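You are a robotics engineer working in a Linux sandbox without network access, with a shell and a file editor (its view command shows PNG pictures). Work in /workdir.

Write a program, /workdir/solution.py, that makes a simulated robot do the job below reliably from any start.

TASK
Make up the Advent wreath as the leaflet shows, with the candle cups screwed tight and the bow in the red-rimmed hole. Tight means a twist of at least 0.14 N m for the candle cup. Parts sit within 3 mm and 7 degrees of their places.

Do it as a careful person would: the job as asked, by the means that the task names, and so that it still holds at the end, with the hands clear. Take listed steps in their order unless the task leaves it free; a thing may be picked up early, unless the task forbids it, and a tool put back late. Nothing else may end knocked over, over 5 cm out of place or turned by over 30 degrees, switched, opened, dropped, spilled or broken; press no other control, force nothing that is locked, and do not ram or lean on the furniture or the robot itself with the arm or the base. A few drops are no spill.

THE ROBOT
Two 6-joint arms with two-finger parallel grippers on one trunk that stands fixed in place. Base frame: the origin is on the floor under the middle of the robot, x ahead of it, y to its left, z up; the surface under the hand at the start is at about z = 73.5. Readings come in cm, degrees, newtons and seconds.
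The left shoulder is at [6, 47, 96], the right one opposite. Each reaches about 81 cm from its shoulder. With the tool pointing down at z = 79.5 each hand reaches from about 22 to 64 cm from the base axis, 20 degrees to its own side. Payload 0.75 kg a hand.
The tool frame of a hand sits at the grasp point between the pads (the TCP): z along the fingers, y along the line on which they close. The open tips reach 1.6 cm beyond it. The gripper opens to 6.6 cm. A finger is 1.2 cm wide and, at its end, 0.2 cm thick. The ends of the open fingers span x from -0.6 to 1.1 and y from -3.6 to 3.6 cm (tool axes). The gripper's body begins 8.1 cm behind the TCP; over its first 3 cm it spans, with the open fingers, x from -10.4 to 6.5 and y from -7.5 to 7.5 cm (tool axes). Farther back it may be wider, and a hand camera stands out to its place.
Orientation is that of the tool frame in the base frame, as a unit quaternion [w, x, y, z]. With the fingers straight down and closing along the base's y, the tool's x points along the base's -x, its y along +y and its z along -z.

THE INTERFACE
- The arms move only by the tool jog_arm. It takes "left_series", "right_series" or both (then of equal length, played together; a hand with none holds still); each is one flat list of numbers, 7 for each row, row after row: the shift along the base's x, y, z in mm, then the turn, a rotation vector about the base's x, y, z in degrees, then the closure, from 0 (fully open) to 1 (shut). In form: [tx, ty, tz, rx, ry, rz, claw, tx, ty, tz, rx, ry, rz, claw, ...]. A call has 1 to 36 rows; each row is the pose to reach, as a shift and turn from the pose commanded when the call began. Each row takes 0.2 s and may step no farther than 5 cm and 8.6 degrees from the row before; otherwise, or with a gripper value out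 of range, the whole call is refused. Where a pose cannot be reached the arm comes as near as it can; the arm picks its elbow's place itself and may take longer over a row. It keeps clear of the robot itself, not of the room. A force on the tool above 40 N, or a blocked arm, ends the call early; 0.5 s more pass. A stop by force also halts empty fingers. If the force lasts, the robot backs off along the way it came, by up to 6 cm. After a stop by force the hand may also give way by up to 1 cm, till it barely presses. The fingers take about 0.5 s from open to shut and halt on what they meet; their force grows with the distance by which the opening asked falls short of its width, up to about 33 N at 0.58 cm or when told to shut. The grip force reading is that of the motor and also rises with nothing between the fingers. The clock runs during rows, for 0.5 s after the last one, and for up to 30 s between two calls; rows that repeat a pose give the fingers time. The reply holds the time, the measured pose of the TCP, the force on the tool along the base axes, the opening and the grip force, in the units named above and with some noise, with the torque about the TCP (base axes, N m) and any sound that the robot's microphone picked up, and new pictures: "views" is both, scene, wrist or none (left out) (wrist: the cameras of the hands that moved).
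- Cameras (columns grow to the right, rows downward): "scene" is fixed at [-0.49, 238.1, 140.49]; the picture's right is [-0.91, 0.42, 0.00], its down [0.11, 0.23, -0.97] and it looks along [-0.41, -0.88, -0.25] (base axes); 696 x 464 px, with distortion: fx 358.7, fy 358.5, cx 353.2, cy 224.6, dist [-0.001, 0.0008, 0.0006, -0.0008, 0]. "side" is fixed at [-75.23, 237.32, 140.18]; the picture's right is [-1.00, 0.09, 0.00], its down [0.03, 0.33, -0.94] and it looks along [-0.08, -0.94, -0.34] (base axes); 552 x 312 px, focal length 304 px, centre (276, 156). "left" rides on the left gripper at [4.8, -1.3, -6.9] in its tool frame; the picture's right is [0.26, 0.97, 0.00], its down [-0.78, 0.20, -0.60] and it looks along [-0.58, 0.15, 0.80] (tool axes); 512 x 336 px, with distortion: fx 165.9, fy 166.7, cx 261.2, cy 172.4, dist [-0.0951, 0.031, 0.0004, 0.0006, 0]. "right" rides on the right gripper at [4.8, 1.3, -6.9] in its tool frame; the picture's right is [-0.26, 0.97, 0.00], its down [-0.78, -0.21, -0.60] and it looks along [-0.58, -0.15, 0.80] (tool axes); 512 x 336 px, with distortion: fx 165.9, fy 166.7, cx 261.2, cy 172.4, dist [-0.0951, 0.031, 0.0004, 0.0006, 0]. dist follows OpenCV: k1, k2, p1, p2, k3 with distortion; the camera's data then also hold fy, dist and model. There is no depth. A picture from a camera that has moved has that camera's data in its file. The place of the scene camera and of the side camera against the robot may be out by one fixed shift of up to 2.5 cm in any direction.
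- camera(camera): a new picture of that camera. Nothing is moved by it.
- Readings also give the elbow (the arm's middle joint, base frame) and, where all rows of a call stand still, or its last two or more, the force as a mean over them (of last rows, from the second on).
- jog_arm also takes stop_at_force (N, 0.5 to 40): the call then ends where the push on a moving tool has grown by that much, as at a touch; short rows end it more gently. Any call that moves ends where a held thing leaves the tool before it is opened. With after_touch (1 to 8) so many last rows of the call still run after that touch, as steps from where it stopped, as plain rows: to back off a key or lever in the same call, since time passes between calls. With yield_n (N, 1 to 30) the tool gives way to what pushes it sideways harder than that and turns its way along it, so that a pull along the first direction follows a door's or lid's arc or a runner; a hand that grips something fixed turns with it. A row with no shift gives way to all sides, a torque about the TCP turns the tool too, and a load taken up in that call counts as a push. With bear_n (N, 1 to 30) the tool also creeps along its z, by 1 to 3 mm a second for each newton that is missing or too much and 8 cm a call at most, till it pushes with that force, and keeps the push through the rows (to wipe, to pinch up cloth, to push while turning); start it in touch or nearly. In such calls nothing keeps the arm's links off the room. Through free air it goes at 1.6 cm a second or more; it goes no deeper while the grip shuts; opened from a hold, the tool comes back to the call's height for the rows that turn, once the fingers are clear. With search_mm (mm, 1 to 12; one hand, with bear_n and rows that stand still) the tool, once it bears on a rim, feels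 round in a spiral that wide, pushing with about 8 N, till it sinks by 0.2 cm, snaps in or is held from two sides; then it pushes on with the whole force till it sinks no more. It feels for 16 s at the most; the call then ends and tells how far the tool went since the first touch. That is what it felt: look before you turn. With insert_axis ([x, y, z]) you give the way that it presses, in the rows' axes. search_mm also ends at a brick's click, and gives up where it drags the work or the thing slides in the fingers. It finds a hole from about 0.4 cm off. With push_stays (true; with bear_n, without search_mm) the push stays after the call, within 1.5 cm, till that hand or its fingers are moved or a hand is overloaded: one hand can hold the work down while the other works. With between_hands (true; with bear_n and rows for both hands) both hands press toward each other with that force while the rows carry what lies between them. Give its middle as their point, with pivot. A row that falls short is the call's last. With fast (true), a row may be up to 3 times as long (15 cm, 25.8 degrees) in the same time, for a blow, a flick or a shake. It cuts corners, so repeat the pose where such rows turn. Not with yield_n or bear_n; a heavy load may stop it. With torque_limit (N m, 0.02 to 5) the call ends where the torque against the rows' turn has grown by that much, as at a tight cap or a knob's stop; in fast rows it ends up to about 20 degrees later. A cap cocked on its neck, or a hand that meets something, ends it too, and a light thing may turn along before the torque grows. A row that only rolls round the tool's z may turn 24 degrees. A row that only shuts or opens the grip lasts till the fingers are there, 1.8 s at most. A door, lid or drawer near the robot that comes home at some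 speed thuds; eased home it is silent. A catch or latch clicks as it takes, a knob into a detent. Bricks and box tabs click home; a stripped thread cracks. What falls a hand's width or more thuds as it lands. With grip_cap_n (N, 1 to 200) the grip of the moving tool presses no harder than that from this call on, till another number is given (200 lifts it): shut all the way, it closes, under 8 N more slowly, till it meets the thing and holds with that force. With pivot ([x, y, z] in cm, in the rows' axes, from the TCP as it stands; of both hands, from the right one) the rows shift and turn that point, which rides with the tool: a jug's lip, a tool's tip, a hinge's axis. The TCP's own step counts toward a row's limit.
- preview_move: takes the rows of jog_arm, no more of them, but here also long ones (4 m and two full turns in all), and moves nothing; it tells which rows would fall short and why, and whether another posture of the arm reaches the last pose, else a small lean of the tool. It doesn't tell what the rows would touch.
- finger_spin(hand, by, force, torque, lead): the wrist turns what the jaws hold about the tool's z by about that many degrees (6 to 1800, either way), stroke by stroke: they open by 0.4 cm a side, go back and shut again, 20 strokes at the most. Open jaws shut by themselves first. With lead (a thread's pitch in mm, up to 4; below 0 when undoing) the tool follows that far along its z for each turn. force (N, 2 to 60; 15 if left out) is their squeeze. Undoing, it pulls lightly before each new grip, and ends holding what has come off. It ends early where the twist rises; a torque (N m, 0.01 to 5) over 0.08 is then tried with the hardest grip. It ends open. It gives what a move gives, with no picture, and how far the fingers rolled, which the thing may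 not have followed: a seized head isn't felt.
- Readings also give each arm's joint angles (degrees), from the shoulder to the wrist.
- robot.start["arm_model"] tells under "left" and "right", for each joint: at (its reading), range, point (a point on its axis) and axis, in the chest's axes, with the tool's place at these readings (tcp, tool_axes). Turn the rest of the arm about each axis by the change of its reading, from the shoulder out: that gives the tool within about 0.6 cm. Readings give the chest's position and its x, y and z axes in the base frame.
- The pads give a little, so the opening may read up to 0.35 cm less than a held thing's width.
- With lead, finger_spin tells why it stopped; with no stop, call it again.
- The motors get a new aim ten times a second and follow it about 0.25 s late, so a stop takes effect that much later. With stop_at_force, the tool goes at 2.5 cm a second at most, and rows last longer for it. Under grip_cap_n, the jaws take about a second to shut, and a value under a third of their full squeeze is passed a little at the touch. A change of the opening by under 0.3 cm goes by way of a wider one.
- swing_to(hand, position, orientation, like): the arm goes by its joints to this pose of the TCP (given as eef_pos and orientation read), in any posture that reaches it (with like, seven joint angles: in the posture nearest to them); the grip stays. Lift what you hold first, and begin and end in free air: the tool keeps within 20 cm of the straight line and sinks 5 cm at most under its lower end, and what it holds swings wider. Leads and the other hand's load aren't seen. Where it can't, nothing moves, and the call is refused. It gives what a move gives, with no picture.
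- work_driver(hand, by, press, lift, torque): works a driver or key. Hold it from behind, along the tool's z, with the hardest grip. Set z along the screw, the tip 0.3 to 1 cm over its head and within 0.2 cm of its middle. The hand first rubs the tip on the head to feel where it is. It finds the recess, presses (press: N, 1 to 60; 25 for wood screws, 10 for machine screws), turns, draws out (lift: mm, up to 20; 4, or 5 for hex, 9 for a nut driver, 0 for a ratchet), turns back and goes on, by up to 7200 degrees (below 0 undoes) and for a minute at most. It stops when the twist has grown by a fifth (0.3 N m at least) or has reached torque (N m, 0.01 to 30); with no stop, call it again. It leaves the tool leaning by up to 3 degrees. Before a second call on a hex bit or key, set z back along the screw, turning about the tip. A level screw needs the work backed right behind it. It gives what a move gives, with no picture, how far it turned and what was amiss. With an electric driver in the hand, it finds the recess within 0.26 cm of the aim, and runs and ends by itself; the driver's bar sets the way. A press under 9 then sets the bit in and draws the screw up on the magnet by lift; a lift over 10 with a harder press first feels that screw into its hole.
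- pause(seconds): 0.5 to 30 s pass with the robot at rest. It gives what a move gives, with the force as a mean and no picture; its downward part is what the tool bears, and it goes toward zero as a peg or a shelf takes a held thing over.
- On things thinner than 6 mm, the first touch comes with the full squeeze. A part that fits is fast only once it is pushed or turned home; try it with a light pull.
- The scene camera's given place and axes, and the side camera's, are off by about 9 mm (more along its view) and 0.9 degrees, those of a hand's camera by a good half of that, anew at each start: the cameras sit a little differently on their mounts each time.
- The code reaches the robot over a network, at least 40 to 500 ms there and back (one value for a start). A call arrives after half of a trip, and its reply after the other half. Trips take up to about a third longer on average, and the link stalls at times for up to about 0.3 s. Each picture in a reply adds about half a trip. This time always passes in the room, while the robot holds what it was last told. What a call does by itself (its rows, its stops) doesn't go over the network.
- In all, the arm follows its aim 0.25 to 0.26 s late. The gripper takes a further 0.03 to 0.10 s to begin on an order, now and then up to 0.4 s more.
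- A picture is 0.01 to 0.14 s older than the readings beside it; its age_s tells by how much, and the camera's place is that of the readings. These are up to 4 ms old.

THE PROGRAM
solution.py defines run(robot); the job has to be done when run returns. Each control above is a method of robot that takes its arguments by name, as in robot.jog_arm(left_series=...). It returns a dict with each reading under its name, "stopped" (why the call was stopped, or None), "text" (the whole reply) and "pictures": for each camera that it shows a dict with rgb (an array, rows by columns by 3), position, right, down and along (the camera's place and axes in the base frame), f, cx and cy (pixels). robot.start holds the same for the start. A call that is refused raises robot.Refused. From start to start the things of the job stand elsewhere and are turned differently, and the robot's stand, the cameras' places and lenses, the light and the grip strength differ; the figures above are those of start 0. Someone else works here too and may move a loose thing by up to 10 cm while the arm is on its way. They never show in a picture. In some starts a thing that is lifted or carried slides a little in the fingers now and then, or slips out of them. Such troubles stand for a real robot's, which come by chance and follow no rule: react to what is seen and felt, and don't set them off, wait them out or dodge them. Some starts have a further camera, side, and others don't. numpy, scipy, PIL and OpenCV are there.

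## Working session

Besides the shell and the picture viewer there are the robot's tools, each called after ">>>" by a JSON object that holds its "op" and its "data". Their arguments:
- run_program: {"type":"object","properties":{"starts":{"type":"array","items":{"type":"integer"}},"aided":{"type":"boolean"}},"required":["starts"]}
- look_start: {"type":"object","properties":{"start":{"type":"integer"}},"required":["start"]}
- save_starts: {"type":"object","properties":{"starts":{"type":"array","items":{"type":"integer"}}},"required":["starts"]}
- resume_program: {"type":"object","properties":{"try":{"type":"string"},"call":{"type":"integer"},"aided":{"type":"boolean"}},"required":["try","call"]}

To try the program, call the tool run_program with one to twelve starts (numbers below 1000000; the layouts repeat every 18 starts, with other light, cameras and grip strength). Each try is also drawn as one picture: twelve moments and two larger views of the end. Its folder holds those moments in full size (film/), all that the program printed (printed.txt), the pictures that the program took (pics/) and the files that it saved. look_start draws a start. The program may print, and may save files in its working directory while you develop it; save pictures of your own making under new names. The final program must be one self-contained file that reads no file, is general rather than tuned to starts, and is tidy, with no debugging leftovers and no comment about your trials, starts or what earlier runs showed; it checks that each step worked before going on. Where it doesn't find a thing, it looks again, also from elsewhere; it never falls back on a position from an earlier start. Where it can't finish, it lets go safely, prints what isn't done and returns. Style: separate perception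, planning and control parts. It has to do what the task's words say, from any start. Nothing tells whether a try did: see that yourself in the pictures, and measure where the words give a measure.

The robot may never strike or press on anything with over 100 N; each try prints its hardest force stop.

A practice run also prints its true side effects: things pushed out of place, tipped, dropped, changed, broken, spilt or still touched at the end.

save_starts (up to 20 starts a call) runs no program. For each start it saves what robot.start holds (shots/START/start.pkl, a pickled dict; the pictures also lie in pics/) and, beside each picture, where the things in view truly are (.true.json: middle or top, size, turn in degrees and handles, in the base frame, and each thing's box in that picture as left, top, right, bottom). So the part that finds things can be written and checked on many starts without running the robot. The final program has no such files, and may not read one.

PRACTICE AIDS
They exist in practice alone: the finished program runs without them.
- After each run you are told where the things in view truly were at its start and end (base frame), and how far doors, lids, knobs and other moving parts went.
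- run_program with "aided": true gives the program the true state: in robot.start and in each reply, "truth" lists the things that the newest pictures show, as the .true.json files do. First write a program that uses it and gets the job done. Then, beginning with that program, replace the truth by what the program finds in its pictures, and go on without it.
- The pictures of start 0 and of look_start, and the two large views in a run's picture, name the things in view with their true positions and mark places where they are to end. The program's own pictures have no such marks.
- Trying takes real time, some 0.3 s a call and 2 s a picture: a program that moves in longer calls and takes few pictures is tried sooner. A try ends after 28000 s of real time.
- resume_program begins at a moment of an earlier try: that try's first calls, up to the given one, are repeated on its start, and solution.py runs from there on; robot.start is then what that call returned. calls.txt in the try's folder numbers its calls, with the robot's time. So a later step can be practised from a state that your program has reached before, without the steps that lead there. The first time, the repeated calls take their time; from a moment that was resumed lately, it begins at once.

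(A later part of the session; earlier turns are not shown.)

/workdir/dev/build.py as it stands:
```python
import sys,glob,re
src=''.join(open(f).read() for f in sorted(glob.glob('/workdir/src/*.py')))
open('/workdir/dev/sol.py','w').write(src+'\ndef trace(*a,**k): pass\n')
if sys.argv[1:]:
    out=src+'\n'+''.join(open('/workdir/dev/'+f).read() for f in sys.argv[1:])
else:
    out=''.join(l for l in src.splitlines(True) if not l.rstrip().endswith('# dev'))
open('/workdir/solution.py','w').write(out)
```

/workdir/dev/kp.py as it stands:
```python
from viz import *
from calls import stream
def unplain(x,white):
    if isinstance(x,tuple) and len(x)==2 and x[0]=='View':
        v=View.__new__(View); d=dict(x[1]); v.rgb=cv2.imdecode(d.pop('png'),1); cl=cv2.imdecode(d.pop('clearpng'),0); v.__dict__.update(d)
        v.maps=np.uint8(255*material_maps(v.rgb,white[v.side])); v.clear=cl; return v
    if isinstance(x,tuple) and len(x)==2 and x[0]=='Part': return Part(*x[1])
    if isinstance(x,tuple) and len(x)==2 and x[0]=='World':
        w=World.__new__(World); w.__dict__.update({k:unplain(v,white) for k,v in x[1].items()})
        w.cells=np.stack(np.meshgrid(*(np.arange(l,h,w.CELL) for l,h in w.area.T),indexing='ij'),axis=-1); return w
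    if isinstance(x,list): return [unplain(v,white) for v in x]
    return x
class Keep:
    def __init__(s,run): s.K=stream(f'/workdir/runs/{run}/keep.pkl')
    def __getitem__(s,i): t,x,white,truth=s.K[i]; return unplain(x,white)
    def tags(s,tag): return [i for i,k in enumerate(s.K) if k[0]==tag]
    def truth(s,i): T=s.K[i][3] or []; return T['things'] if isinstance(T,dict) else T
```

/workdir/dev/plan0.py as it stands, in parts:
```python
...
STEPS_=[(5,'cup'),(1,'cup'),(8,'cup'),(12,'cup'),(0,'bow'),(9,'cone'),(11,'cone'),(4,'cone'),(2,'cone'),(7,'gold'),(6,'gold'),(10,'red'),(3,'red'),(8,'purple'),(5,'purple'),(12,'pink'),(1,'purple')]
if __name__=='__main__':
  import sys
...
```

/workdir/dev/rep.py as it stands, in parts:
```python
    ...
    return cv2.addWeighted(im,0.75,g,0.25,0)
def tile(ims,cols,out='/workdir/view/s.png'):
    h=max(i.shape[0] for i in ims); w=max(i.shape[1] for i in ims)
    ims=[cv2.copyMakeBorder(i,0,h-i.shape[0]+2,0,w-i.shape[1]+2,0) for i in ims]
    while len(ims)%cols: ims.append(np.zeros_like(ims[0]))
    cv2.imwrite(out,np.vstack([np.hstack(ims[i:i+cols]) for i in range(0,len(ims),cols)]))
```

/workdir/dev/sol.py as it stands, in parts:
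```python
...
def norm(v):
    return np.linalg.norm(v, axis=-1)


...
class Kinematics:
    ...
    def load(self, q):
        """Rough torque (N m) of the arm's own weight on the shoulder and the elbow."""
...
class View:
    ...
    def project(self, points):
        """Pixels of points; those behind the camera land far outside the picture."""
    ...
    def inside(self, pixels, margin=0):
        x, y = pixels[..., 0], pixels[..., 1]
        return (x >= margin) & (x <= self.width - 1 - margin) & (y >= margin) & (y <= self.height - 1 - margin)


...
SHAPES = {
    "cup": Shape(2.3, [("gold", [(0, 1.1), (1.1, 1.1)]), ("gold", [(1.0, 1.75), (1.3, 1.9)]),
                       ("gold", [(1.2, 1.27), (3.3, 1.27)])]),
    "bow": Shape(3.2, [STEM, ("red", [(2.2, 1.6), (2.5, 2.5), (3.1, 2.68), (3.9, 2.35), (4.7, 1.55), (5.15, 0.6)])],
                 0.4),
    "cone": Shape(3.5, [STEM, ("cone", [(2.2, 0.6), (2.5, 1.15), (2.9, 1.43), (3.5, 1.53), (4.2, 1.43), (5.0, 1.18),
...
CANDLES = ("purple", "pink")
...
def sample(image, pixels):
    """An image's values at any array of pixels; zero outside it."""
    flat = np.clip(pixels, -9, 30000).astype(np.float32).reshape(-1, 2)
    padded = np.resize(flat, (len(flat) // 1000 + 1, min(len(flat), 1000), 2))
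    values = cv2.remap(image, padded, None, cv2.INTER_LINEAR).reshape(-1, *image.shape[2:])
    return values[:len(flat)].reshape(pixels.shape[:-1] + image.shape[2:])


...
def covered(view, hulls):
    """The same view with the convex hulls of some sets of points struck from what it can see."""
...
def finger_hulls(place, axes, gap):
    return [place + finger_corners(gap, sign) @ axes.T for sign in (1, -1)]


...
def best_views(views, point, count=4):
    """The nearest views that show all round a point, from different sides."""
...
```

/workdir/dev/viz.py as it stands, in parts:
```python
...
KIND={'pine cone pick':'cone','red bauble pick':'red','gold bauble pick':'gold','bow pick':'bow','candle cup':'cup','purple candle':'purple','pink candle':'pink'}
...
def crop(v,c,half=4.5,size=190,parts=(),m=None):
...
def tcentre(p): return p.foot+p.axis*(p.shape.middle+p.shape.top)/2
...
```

```bash
cd /workdir; cat src/30_calibration.py
```

```text
# ======================================================================
# Perception: the wreath, and the arms' true geometry measured against it
# ======================================================================

RING = 12.0
# Each site of the wreath: its bearing from the back as the leaflet draws it, and its mark.
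SITES = [(180, "red"), (135, "stud"), (112, "hole"), (90, "hole"), (68, "hole"), (45, "stud"), (12, "hole"),
         (-12, "hole"), (-45, "stud"), (-68, "hole"), (-90, "hole"), (-112, "hole"), (-135, "stud")]
BEARINGS = np.array([bearing for bearing, _ in SITES], float)


def green_mask(rgb):
    r, g, b = np.moveaxis(rgb.astype(np.float32), -1, 0)
    return (g > 1.1 * r + 2) & (g > 1.05 * b)


def find_marks(view):
    """Rims and washers: bright patches enclosed by green. Returns (pixel, kind) pairs."""
    image = view.rgb.astype(np.float32)
    labels, _ = ndimage.label(~ndimage.binary_closing(green_mask(view.rgb)))
    marks = []
    for index, box in enumerate(ndimage.find_objects(labels), 1):
        rows, columns = box
        if min(rows.start, columns.start) < 3 or rows.stop > view.height - 3 or columns.stop > view.width - 3:
            continue
        box = np.s_[rows.start - 2:rows.stop + 2, columns.start - 2:columns.stop + 2]
        patch, blob = image[box], labels[box] == index
        if not 14 <= blob.sum() <= 2500:
            continue
        pixels = patch[blob]
        bright = pixels[pixels[:, 0] >= np.percentile(pixels[:, 0], 80)].mean(axis=0)
        if bright[0] < 90:
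            continue
        kind = "red" if bright[0] > 1.6 * bright[1] else "hole" if bright[0] > 1.18 * bright[2] else "stud"
        level = patch[..., 0] - (0.5 * patch[..., 1] if kind == "red" else 0)
        fine = cv2.resize(level * ndimage.binary_dilation(blob), None, fx=4, fy=4, interpolation=cv2.INTER_CUBIC)
        points = np.argwhere(fine > 0.6 * np.percentile(level[blob], 85))[:, ::-1]
        if len(points) < 50:
            continue
        outline = (cv2.convexHull(points.astype(np.int32))[:, 0] + 0.5) / 4 - 0.5
        marks.append((outline + [box[1].start, box[0].start], kind))
    return marks


def mark_centre(view, outline):
    """The pixel of a level disc's true centre, and the disc's widths along its two axes."""
    flat = view.on_level(outline, view.place[2] - 10)[:, :2] - view.place[:2]
    moments = cv2.moments(flat.astype(np.float32))
    area = max(moments["m00"], 1e-9)
    centre = np.array([moments["m10"], moments["m01"]]) / area
    spread = np.linalg.eigvalsh([[moments["mu20"], moments["mu11"]], [moments["mu11"], moments["mu02"]]]) / area
    return view.project(view.place + np.append(centre, -10)), 4 * np.sqrt(np.maximum(spread, 0)) / 10


class Calibration:
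    """Joint zero errors, camera mounts and the wreath's pose, fitted to the marks seen so far."""

    WREATH = slice(0, 4)
    PER_ARM = 14
    ARM_SPREAD = np.r_[2, 2, 2, 5, 2, 2, 0.1, 0.2, [0.5] * 3, [0.5] * 3]
    JOINT_NOISE = 0.1
    PIXEL_NOISE = 0.2

    def __init__(self, kinematics, table_z):
        self.kinematics = kinematics
        self.mounts = {}
        self.sightings = []
        self.found = False
        self.prior = np.zeros(4 + 2 * self.PER_ARM)
        self.prior[2] = table_z + 4.0
        self.spread = np.r_[50, 50, 1.0, 90, self.ARM_SPREAD, self.ARM_SPREAD]
        self.values = self.prior.copy()
        self.information = np.diag(self.spread ** -2.0)

    def first(self, side):
        return 4 + self.PER_ARM * SIDES.index(side)

    def joint_error(self, side, q):
        """What the true joint angles have more than the readings."""
        own = self.values[self.first(side):]
        error = own[:6].copy()
        error[1:3] += own[6:8] * self.kinematics[side].load(q)
        return error

    def mount(self, side):
        own = self.values[self.first(side):]
        place, axes = self.mounts[side]
        return place + own[8:11], turn(own[11:14]) @ axes

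    def sites(self):
        x, y, z, yaw = self.values[self.WREATH]
        return np.array([x, y, z]) + RING * np.array([heading(bearing + yaw) for bearing in BEARINGS])

    def locate(self, view, slack=0.0):
        """Give a view the camera's and the tool's true pose."""
        q = view.joints + self.joint_error(view.side, view.joints) + slack
        view.tool = place, axes = self.kinematics[view.side].forward(q)
        offset, tilt = self.mount(view.side)
        view.place, view.axes = place + axes @ offset, axes @ tilt
        return view

    def adopt(self, view):
        """Take the nominal mount from the first view of a hand and sharpen the joint readings of each."""
        arm = self.kinematics[view.side]
        place, axes = arm.forward(view.joints)
        offset, tilt = self.mounts.setdefault(view.side, (axes.T @ (view.place - place), axes.T @ view.axes))
        axes = view.axes @ tilt.T
        sharper = arm.inverse(view.place - axes @ offset, axes, view.joints)
        if sharper is not None and np.abs(sharper - view.joints).max() < 0.15:
            view.joints = (view.joints + sharper) / 2
        return self.locate(view)

    def linearise(self, view, points):
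        """Flat picture coordinates of points and their change with joints, own parameters and the points."""
        arm = self.kinematics[view.side]
        _, axes, pivots, spins = arm.chain(view.joints + self.joint_error(view.side, view.joints))
        self.locate(view)
        local = (points - view.place) @ view.axes
        flat = local[:, :2] / local[:, 2:]
        by_local = np.concatenate([np.tile(np.eye(2), (len(points), 1, 1)), -flat[:, :, None]], axis=2)
        by_point = by_local / local[:, 2, None, None] @ view.axes.T
        by_joint = -by_point @ np.cross(spins, points[:, None] - pivots).transpose(0, 2, 1) * RAD
        by_tilt = by_point @ np.array([skew(v) for v in points - view.place]) @ axes * RAD
        by_own = np.concatenate([by_joint, by_joint[..., 1:3] * arm.load(view.joints), -by_point @ axes, by_tilt], 2)
        return flat, by_joint, by_own, by_point

    def equations(self, view, indices, seen):
        """Residuals in pixels of one view's marks, their Jacobian and that by the joints alone."""
        sites = self.sites()[indices]
        flat, by_joint, by_own, by_point = self.linearise(view, sites)
        jacobian = np.zeros((len(indices), 2, len(self.values)))
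        jacobian[..., :3] = by_point
        jacobian[..., 3] = np.einsum("nij,nj->ni", by_point, np.cross(UP, sites - self.values[:3])) * RAD
        jacobian[..., self.first(view.side):self.first(view.side) + self.PER_ARM] = by_own
        focal = view.focal[0]
        return (focal * (seen - flat).ravel(), focal * jacobian.reshape(-1, len(self.values)),
                focal * by_joint.reshape(-1, 6))

    def weigh(self, residual, by_joint):
        """Weights that allow for each view's own small joint slack and for stray marks."""
        noise = np.full(len(residual), self.PIXEL_NOISE)
        shared = self.JOINT_NOISE ** 2 * by_joint @ by_joint.T
        for _ in range(3):
            weight = np.linalg.inv(np.diag(noise ** 2) + shared)
            left = noise ** 2 * (weight @ residual)
            noise = self.PIXEL_NOISE * np.sqrt(1 + (left / (2 * self.PIXEL_NOISE)) ** 2)
        return weight

    def solve(self, rounds=2):
        for step in range(rounds):
            information = np.diag(self.spread ** -2.0)
            pull = information @ (self.prior - self.values)
            for view, indices, seen in self.sightings:
                residual, jacobian, by_joint = self.equations(view, indices, seen)
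                settled = step >= rounds - 2
                weight = self.weigh(residual * settled, by_joint)
                if settled:
                    weight /= max(1.0, residual @ weight @ residual / (4 * len(residual)))
                information += jacobian.T @ weight @ jacobian
                pull += jacobian.T @ weight @ residual
            self.values += np.linalg.solve(information, pull)
            self.information = information

    def recognise(self, view, pixels, kinds):
        """Match marks to sites by their pattern alone. Returns site index -> mark index."""
        flat = view.flatten(pixels)
        level = view.on_level(pixels, self.values[2])[:, :2] @ [1, 1j]
        ring = RING * np.exp(1j * BEARINGS * RAD)
        alike = np.array([[kind == mark or {kind, mark} == {"stud", "hole"} for _, mark in SITES] for kind in kinds])
        same = np.array([[kind == mark for _, mark in SITES] for kind in kinds])
        guesses = []
        for a, b in itertools.combinations(range(len(level)), 2):
            if abs(level[a] - level[b]) < 8:
                continue
            for i, j in itertools.product(np.flatnonzero(same[a]), np.flatnonzero(same[b])):
                gain = (level[a] - level[b]) / (ring[i] - ring[j]) if i != j else 0
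                centre = level[a] - gain * ring[i]
                if not 0.8 < abs(gain) < 1.25:
                    continue
                if self.found and (abs(wrap(np.angle(gain) / RAD - self.values[3])) > 15
                                   or abs(centre - self.values[:2] @ [1, 1j]) > 8):
                    continue
                apart = np.abs(level[:, None] - centre - gain * ring) + 9 * ~alike + 0.8 * ~same
                guesses.append((np.minimum(apart.min(axis=1), 2).sum(), apart))
        model = np.c_[ring.real, ring.imag, np.zeros(len(ring))]
        best = {}
        for _, apart in sorted(guesses, key=lambda guess: guess[0])[:12]:
            pairs = {site: mark for mark, site in enumerate(apart.argmin(axis=1))
                     if apart[mark, site] < 2 and apart[:, site].argmin() == mark}
            while len(pairs) >= max(6, len(best) + 1):
                points, seen = model[list(pairs)], flat[list(pairs.values())]
                _, spin, shift = cv2.solvePnP(points, seen, np.eye(3), None, flags=cv2.SOLVEPNP_SQPNP)
                error = norm(cv2.projectPoints(points, spin, shift, np.eye(3), None)[0][:, 0] - seen) * view.focal[0]
                if error.max() < 1.0:
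                    best = pairs
                    break
                pairs.pop(list(pairs)[error.argmax()])
        return best

    def observe(self, view, bare=range(len(SITES))):
        """Use the marks in a view; bare lists the sites that nothing covers yet. Returns how many were used."""
        pixels, kinds = [], []
        for outline, kind in find_marks(view):
            pixel, widths = mark_centre(view, outline)
            widths = widths * (view.place[2] - self.values[2])
            if 0.9 < widths[0] and widths[1] < min(2.9, 1.2 * widths[0] + 0.1):
                pixels.append(pixel)
                kinds.append(kind)
        if not pixels:
            return 0
        pixels = np.array(pixels)
        trained = sum(seen.side == view.side for seen, _, _ in self.sightings) >= 5
        if trained:
            apart = norm(view.on_level(pixels, self.values[2])[:, None] - self.sites())
            pairs = {site: apart[:, site].argmin() for site in bare if apart[:, site].min() < 0.9}
        else:
            pairs = self.recognise(view, pixels, kinds) if len(pixels) >= 6 else {}
        if not pairs or not self.found and 0 not in pairs:
            return 0
        indices, pixels = list(pairs), pixels[list(pairs.values())]
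        if not self.found:
            level = view.on_level(pixels, self.values[2])[:, :2] @ [1, 1j]
            ring = RING * np.exp(1j * BEARINGS[indices] * RAD)
            yaw = np.angle(np.vdot(ring - ring.mean(), level - level.mean()))
            centre = level.mean() - ring.mean() * np.exp(1j * yaw)
            self.values[[0, 1, 3]] = self.prior[[0, 1, 3]] = centre.real, centre.imag, yaw / RAD
            self.found = True
        self.sightings.append((view, indices, view.flatten(pixels)))
        self.solve(2 if trained else 5)
        residual, _, by_joint = self.equations(*self.sightings[-1])
        self.locate(view, self.JOINT_NOISE ** 2 * by_joint.T @ self.weigh(residual, by_joint) @ residual)
        return len(indices)
```

```bash
cd /workdir/dev; python3 build.py tr.py x4.py; cat > sb.py <<'EOF'
"""survey benchmark"""
from kp import *
import json,glob,sys
def truth_of(k):
    T=[]
    for f in sorted(glob.glob(f'/workdir/shots/{k%18}/pics/*.true.json')):
        for t in json.load(open(f))['things']:
            if t['name'] in KIND and not any(s['name']==t['name'] and norm(np.subtract(s['centre'],t['centre']))<0.5 for s in T): T.append(t)
    return T
def survey(run):
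    K=Keep(run); i=K.tags('survey')[0]; V,W=K[i]; return V,W,truth_of(int(run.split('start')[1]))
def shift(W,T):
    d=[]
    for t in T:
        c=[tcentre(p)-t['centre'] for p in W.loose if p.kind==KIND[t['name']]]
        if c: 
            c=min(c,key=norm)
            if norm(c)<2.5: d.append(c)
    return np.median(d,axis=0)
def score(W,T,say=True):
    s=shift(W,T); used=set(); out=[]; err=[]
    for t in T:
        k=KIND[t['name']]; c=[(norm(tcentre(p)-s-t['centre']),i) for i,p in enumerate(W.loose) if p.kind==k]; d,i=min(c) if c else (99,None)
        if d>2.5: out.append('MISS %s %s t%d'%(k,t['centre'],t['tilt'])); continue
        used.add(i); p=W.loose[i]; err.append(d)
        if abs(p.tilt-t['tilt'])>16 and k!='bow' or d>1.3: out.append('BAD %s %s t%d got t%d d%.1f q%.2f'%(k,t['centre'],t['tilt'],p.tilt,d,p.quality))
    extra=[(p.kind,p.centre.round(0).tolist(),round(p.quality,2)) for i,p in enumerate(W.loose) if i not in used]
    return out,extra,np.median(err),s
SR=[r.split('/')[-2] for r in sorted(glob.glob('/workdir/runs/02[0-9]*/keep.pkl'))]
if __name__=='__main__':
    for run in SR:
        try: V,W,T=survey(run)
        except Exception as e: print(run,'none',e); continue
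        out,extra,e,s=score(W,T); print(run,len(V),'n',len(W.loose),'/',len(T),'shift',s.round(1),'err %.2f'%e,out,'extra',extra)
EOF
time python3 sb.py
```

```text
020_start3 40 n 17 / 15 shift [-0.5  0.7 -0.2] err 0.53 [] extra [('cone', [60.0, -55.0, 75.0], np.float64(0.56)), ('cone', [56.0, -42.0, 76.0], np.float64(0.55))]
021_start0 none list index out of range
021_start1 none list index out of range
021_start2 40 n 15 / 16 shift [-0.2 -0.3 -0.9] err 0.43 ['MISS purple [53.6, 31.8, 81.2] t0', 'MISS purple [53.6, 20.6, 81.2] t0'] extra [('red', [54.0, -55.0, 75.0], np.float64(0.66))]
021_start3 40 n 17 / 15 shift [-0.5  0.8 -0.2] err 0.53 ['BAD cone [46.5, -52.7, 75.0] t94 got t100 d1.3 q0.64'] extra [('cone', [60.0, -55.0, 75.0], np.float64(0.59)), ('cone', [56.0, -42.0, 76.0], np.float64(0.56))]
021_start4 40 n 17 / 16 shift [ 0.3 -0.5  0.5] err 0.47 ['BAD gold [57.9, -32.1, 75.6] t71 got t43 d1.5 q0.67'] extra [('cup', [40.0, 37.0, 77.0], np.float64(0.93))]
022_start1 40 n 15 / 16 shift [ 0.5  0.6 -0.5] err 0.31 ['MISS purple [53.6, 25.6, 81.2] t0', 'MISS cone [44.0, -38.2, 75.7] t50'] extra [('gold', [67.0, -37.0, 76.0], np.float64(0.81))]
022_start2 40 n 15 / 16 shift [-0.3 -0.4 -0.7] err 0.30 ['MISS purple [53.6, 31.8, 81.2] t0', 'MISS purple [53.6, 20.6, 81.2] t0'] extra [('red', [54.0, -55.0, 74.0], np.float64(0.67))]
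022_start3 40 n 17 / 15 shift [-0.5  0.7 -0.2] err 0.48 [] extra [('cone', [56.0, -42.0, 76.0], np.float64(0.67)), ('cone', [60.0, -55.0, 75.0], np.float64(0.6))]
022_start4 40 n 17 / 16 shift [ 0.4 -0.5  0.3] err 0.53 ['BAD red [46.6, -27.2, 75.6] t70 got t51 d0.4 q0.52', 'BAD red [29.8, -27.8, 75.6] t70 got t52 d0.7 q0.43', 'BAD gold [57.9, -32.1, 75.6] t71 got t41 d1.4 q0.66'] extra [('cup', [41.0, 37.0, 77.0], np.float64(0.93))]
022_start5 40 n 14 / 16 shift [ 0.3 -0.4 -0. ] err 0.30 ['MISS purple [53.6, 20.6, 81.2] t0', 'MISS cone [55.3, -37.8, 78.0] t2', 'MISS gold [60.1, -22.9, 75.6] t70'] extra [('cone', [55.0, -44.0, 76.0], np.float64(0.64))]
022_start6 40 n 14 / 16 shift [ 0.2  0.2 -0. ] err 0.18 ['MISS cone [55.6, -47.2, 75.3] t118', 'MISS red [57.0, -24.9, 75.6] t70', 'MISS gold [69.5, -24.7, 75.6] t70', 'BAD cup [60.3, 35.7, 76.0] t0 got t19 d0.7 q0.37'] extra [('cup', [32.0, 39.0, 76.0], np.float64(0.63))]
022_start7 40 n 15 / 16 shift [ 0.4 -0.2  0.3] err 0.31 ['MISS purple [53.6, 20.6, 81.2] t0', 'BAD cone [37.7, -30.8, 75.9] t94 got t63 d1.2 q0.51', 'MISS red [50.9, -40.0, 75.6] t70'] extra [('gold', [43.0, -44.0, 76.0], np.float64(0.53))]
022_start8 40 n 16 / 16 shift [ 0.7 -0.5 -0.2] err 0.37 ['MISS cone [63.3, -29.0, 75.9] t94'] extra [('red', [54.0, -60.0, 75.0], np.float64(0.56))]
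022_start9 40 n 16 / 16 shift [-0.2 -0.3  0.5] err 0.41 ['MISS cone [50.3, -46.8, 75.0] t94'] extra [('cone', [47.0, -50.0, 76.0], np.float64(0.33))]
023_start1 40 n 14 / 16 shift [ 0.6  0.6 -0.4] err 0.36 ['MISS pink [53.6, 31.2, 81.2] t0', 'MISS purple [53.6, 25.6, 81.2] t0', 'MISS cone [44.0, -38.2, 75.7] t50'] extra [('gold', [67.0, -37.0, 76.0], np.float64(0.81))]
023_start11 40 n 17 / 16 shift [-0.   0.1 -0.3] err 0.19 ['BAD purple [53.6, 20.6, 81.2] t0 got t14 d1.7 q0.35'] extra [('cup', [37.0, 39.0, 76.0], np.float64(0.68))]
023_start2 40 n 15 / 16 shift [-0.3 -0.4 -0.7] err 0.29 ['BAD purple [53.6, 37.4, 81.2] t0 got t11 d1.3 q0.60', 'MISS purple [53.6, 31.8, 81.2] t0', 'MISS purple [53.6, 20.6, 81.2] t0'] extra [('red', [54.0, -55.0, 74.0], np.float64(0.69))]
023_start3 40 n 17 / 15 shift [-0.6  0.8 -0.2] err 0.47 ['BAD cone [46.5, -52.7, 75.0] t94 got t94 d1.3 q0.70'] extra [('cone', [56.0, -42.0, 76.0], np.float64(0.69)), ('cone', [60.0, -55.0, 75.0], np.float64(0.62))]
023_start4 40 n 17 / 16 shift [ 0.4 -0.5  0.5] err 0.46 ['BAD red [29.8, -27.8, 75.6] t70 got t51 d0.8 q0.44', 'BAD gold [57.9, -32.1, 75.6] t71 got t42 d1.5 q0.67'] extra [('cup', [41.0, 37.0, 77.0], np.float64(0.92))]
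023_start5 40 n 13 / 16 shift [ 0.3 -0.4 -0.1] err 0.26 ['MISS purple [53.6, 20.6, 81.2] t0', 'MISS cone [55.3, -37.8, 78.0] t2', 'MISS cone [45.6, -42.6, 75.8] t68', 'MISS gold [60.1, -22.9, 75.6] t70'] extra [('cone', [55.0, -44.0, 76.0], np.float64(0.61))]
023_start6 40 n 15 / 16 shift [0.2 0.2 0.1] err 0.19 ['MISS cone [55.6, -47.2, 75.3] t118', 'MISS gold [69.5, -24.7, 75.6] t70', 'BAD cup [60.3, 35.7, 76.0] t0 got t18 d0.6 q0.38'] extra [('cup', [32.0, 39.0, 77.0], np.float64(0.66))]
023_start7 40 n 13 / 16 shift [ 0.5 -0.2  0.2] err 0.37 ['MISS purple [53.6, 31.8, 81.2] t0', 'MISS cone [37.7, -30.8, 75.9] t94', 'MISS red [50.9, -40.0, 75.6] t70'] extra []
023_start8 40 n 17 / 16 shift [ 0.8 -0.6 -0.3] err 0.41 ['MISS cone [63.3, -29.0, 75.9] t94'] extra [('red', [54.0, -60.0, 75.0], np.float64(0.52)), ('cone', [41.0, -39.0, 77.0], np.float64(0.36))]
023_start9 40 n 15 / 16 shift [-0.1 -0.3  0.4] err 0.47 ['MISS cone [50.3, -46.8, 75.0] t94'] extra []
real	0m15.562s
user	0m12.912s
sys	0m1.070s
```

```bash
cd /workdir/dev; cat > v1.py <<'EOF'
from sb import *
run=sys.argv[1]; V,W,T=survey(run); s=shift(W,T)
c=np.mean([t['centre'] for t in T if 'candle' in t['name'] and 'cup' not in t['name']],axis=0)+s
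vs=[v for v in V if v.inside(v.project(c),20) and norm(v.place-c)<45]
vs=sorted(vs,key=lambda v:norm(v.place-c))[:12]
P=[p for p in W.loose if p.kind in CANDLES]
ims=[crop(v,c,13,300,P) for v in vs]
for im,v in zip(ims,vs): cv2.putText(im,str((v.place-c).round().astype(int).tolist()),(2,12),0,0.4,(0,0,255),1)
while len(ims)%4: ims.append(0*ims[0])
cv2.imwrite('/workdir/view/s.png',np.vstack([np.hstack(ims[i:i+4]) for i in range(0,len(ims),4)]))
EOF
python3 v1.py 022_start2
```

```text
(no output)
```

View /workdir/view/s.png

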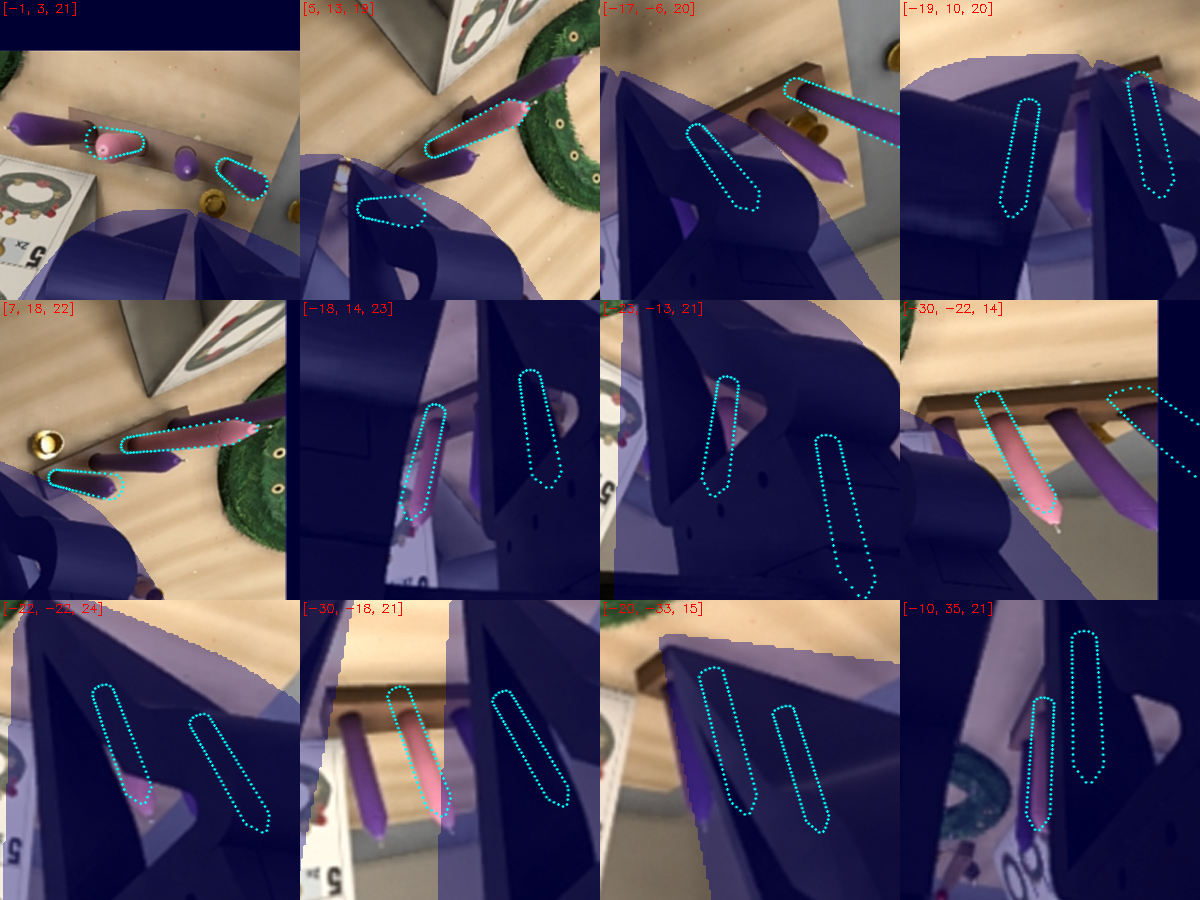

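```bash
cd /workdir/dev; cat > v1.py <<'EOF'
from sb import *
rows=[]
for run in sys.argv[1:]:
    V,W,T=survey(run); s=shift(W,T)
    c=np.mean([t['centre'] for t in T if 'candle' in t['name'] and 'cup' not in t['name']],axis=0)+s
    pts=c+np.array([[0,y,z] for y in (-8,-3,3,8) for z in (-4,0,5)])
    vs=sorted(V,key=lambda v:-sample(v.clear,v.project(pts)).mean()+norm(v.place-c)/200)[:3]
    ims=[]
    for v in vs:
        a=crop(v,c,13,200); b=np.dstack([crop(v,c,13,200,m=m)[...,1] for m in (4,6,5)]); ims+=[a,b]
        cv2.putText(a,str((v.place-c).round().astype(int).tolist()),(2,12),0,0.4,(0,0,255),1)
    rows.append(np.hstack(ims))
cv2.imwrite('/workdir/view/s.png',np.vstack(rows))
EOF
python3 v1.py 022_start2 023_start1 023_start5 023_start7 023_start11
```

```text
(no output)
```

View /workdir/view/s.png

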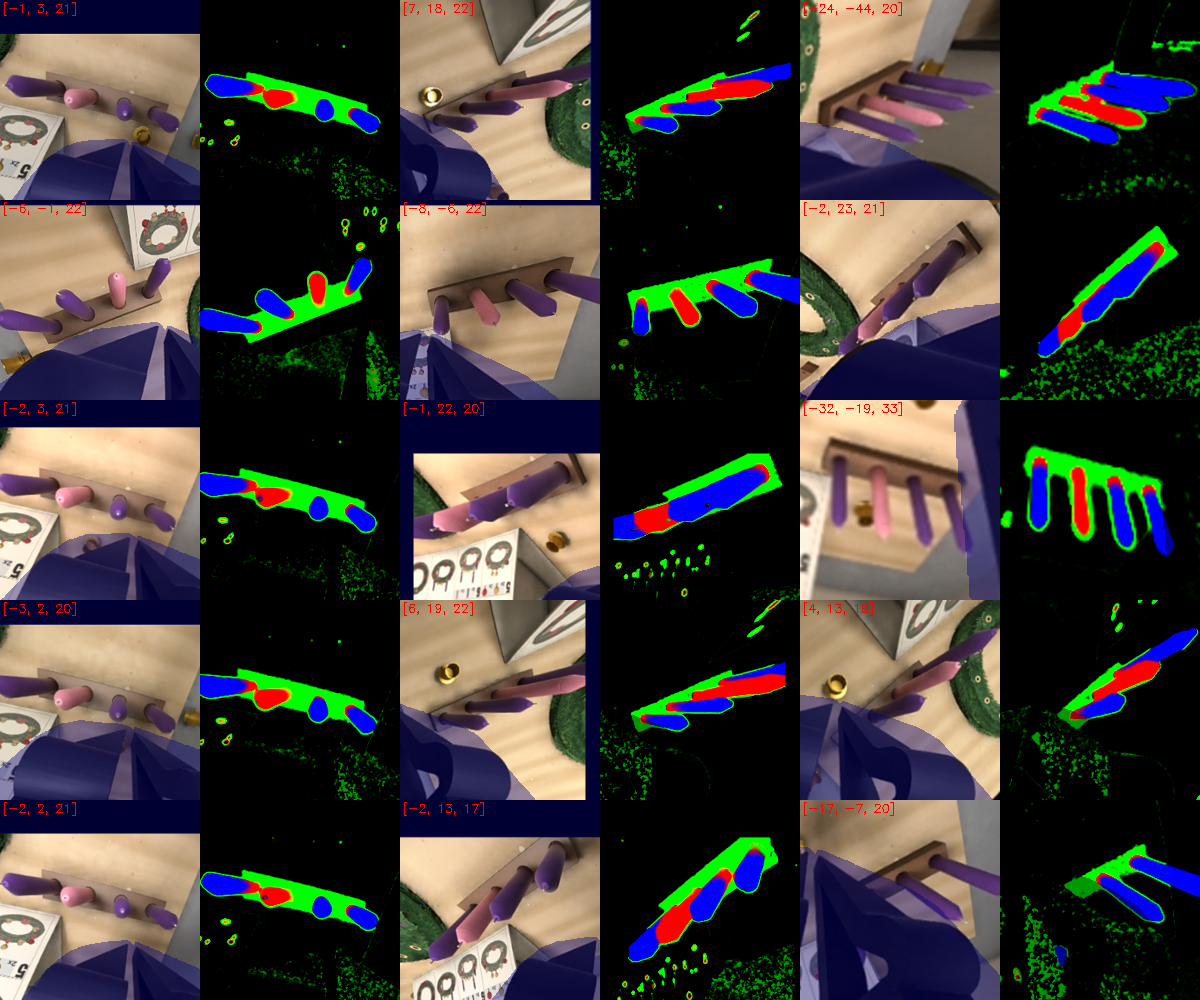

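```bash
cd /workdir/dev; cat > v2.py <<'EOF'
from sb import *
rows=[]
for run in sys.argv[1:]:
    V,W,T=survey(run); s=shift(W,T)
    for t in T:
        k=KIND[t['name']]
        if k in CANDLES: continue
        c=[norm(tcentre(p)-s-t['centre']) for p in W.loose if p.kind==k]
        if c and min(c)<2.5: continue
        c=t['centre']+s; vs=best_views(V,c,4); ims=[]
        for v in vs:
            a=crop(v,c,5,150,W.loose); b=crop(v,c,5,150,m=SHAPES[k].materials[-1]); ims+=[a,b]
            cv2.putText(a,str((v.place-c).round().astype(int).tolist()),(2,12),0,0.4,(0,0,255),1); cv2.putText(b,run[4:]+k,(2,12),0,0.4,(0,255,255),1)
        while len(ims)<8: ims.append(np.zeros((150,150,3),np.uint8))
        rows.append(np.hstack(ims))
cv2.imwrite('/workdir/view/s.png',np.vstack(rows))
EOF
python3 v2.py 023_start1 023_start5 023_start6 023_start7 023_start8 023_start9
```

```text
(no output)
```

View /workdir/view/s.png

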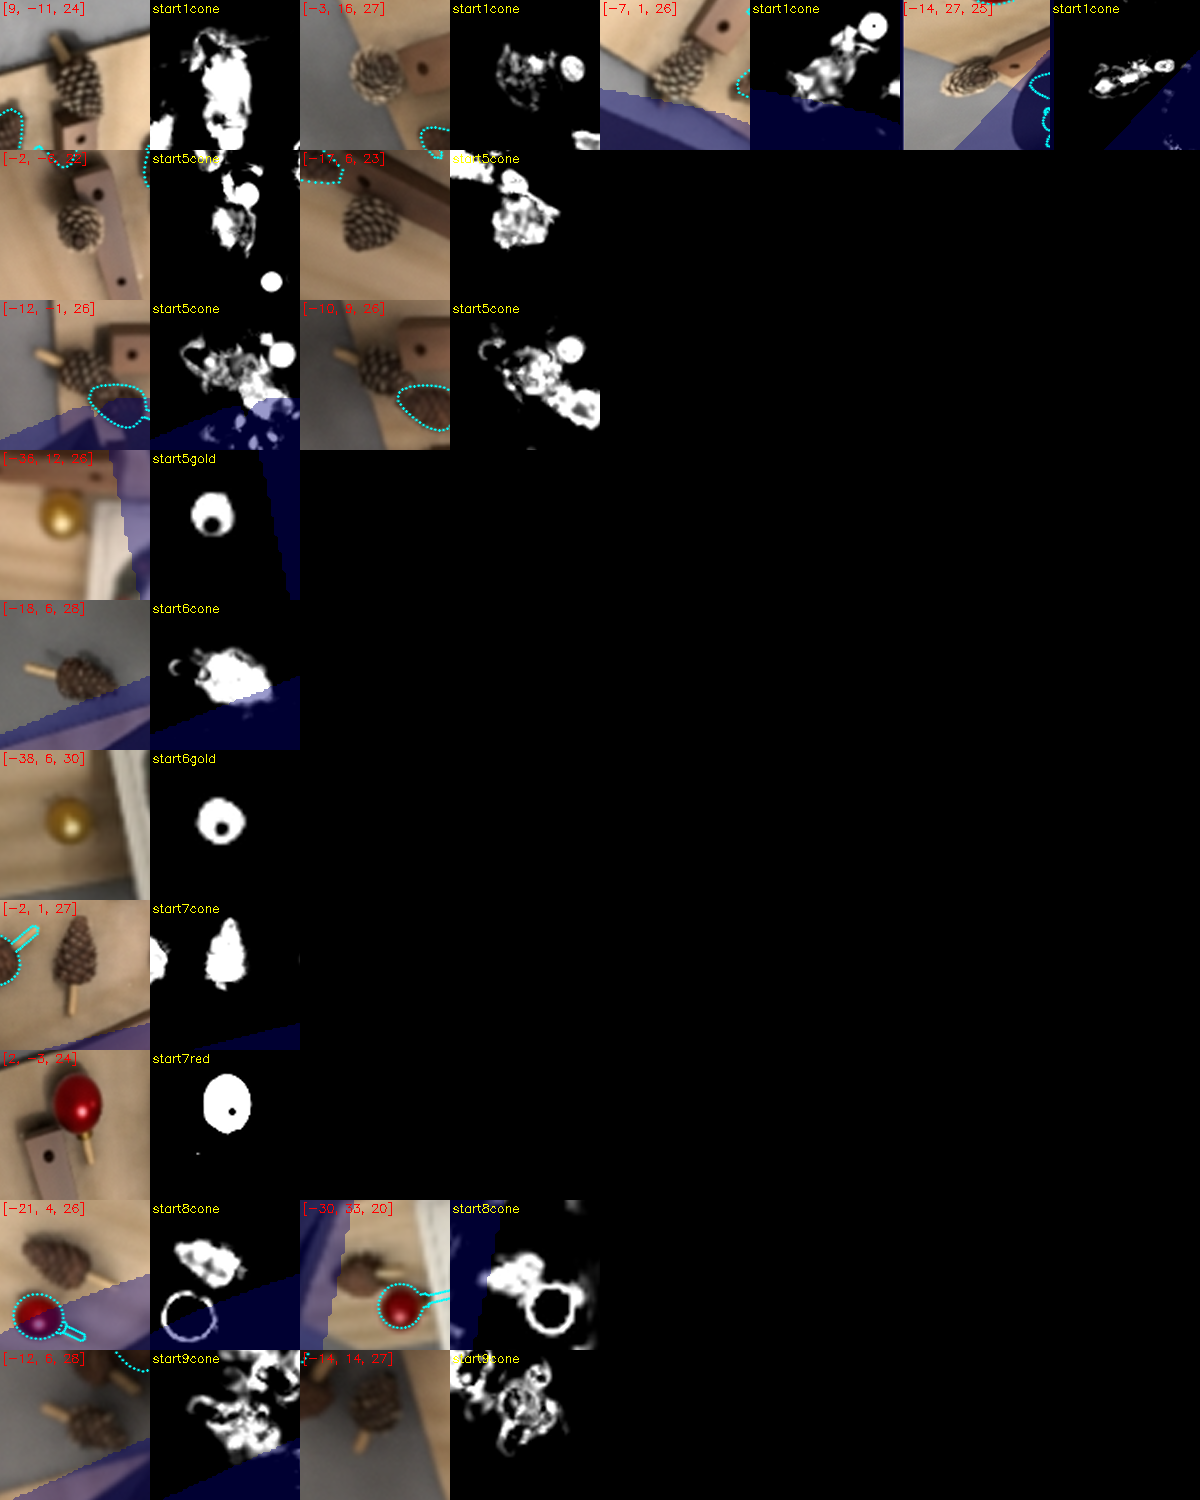

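```bash
cd /workdir/dev; cat > v3.py <<'EOF'
from sb import *
V,W,T=survey('023_start7'); v=V[-3]; ims=[]
for gap in (0.66,3,6.6):
    u=copy.copy(v); u.clear=np.ones_like(v.clear); u=covered(u,finger_hulls(*v.tool,gap)); im=v.rgb[:,:,::-1].copy(); im[u.clear==0]//=3; ims.append(im); print(gap,u.clear.mean())
ims.append(cv2.imread('/workdir/shots/7/pics/000_right.png'))
cv2.imwrite('/workdir/view/s.png',np.vstack([np.hstack(ims[:2]),np.hstack(ims[2:])]))
print([ (v.side[0],round(v.gap,1)) for v in V])
EOF
python3 v3.py
```

```text
0.66 0.33736746651785715
3 0.37191336495535715
6.6 0.5121082124255952
[('l', 6.6), ('r', 6.6), ('l', 2.6), ('l', 2.6), ('l', 2.6), ('l', 2.6), ('l', 2.6), ('l', 2.6), ('l', 2.6), ('r', 2.6), ('r', 2.6), ('r', 2.6), ('r', 2.6), ('r', 2.6), ('r', 2.6), ('r', 2.6), ('l', 0.6), ('l', 0.6), ('l', 0.6), ('l', 0.6), ('l', 0.6), ('l', 0.6), ('l', 0.6), ('l', 0.6), ('l', 0.6), ('l', 0.6), ('l', 0.6), ('l', 0.6), ('r', 0.6), ('r', 0.6), ('r', 0.6), ('r', 0.6), ('r', 0.6), ('r', 0.6), ('r', 0.6), ('r', 0.6), ('r', 0.6), ('r', 0.6), ('r', 0.6), ('r', 0.6)]
```

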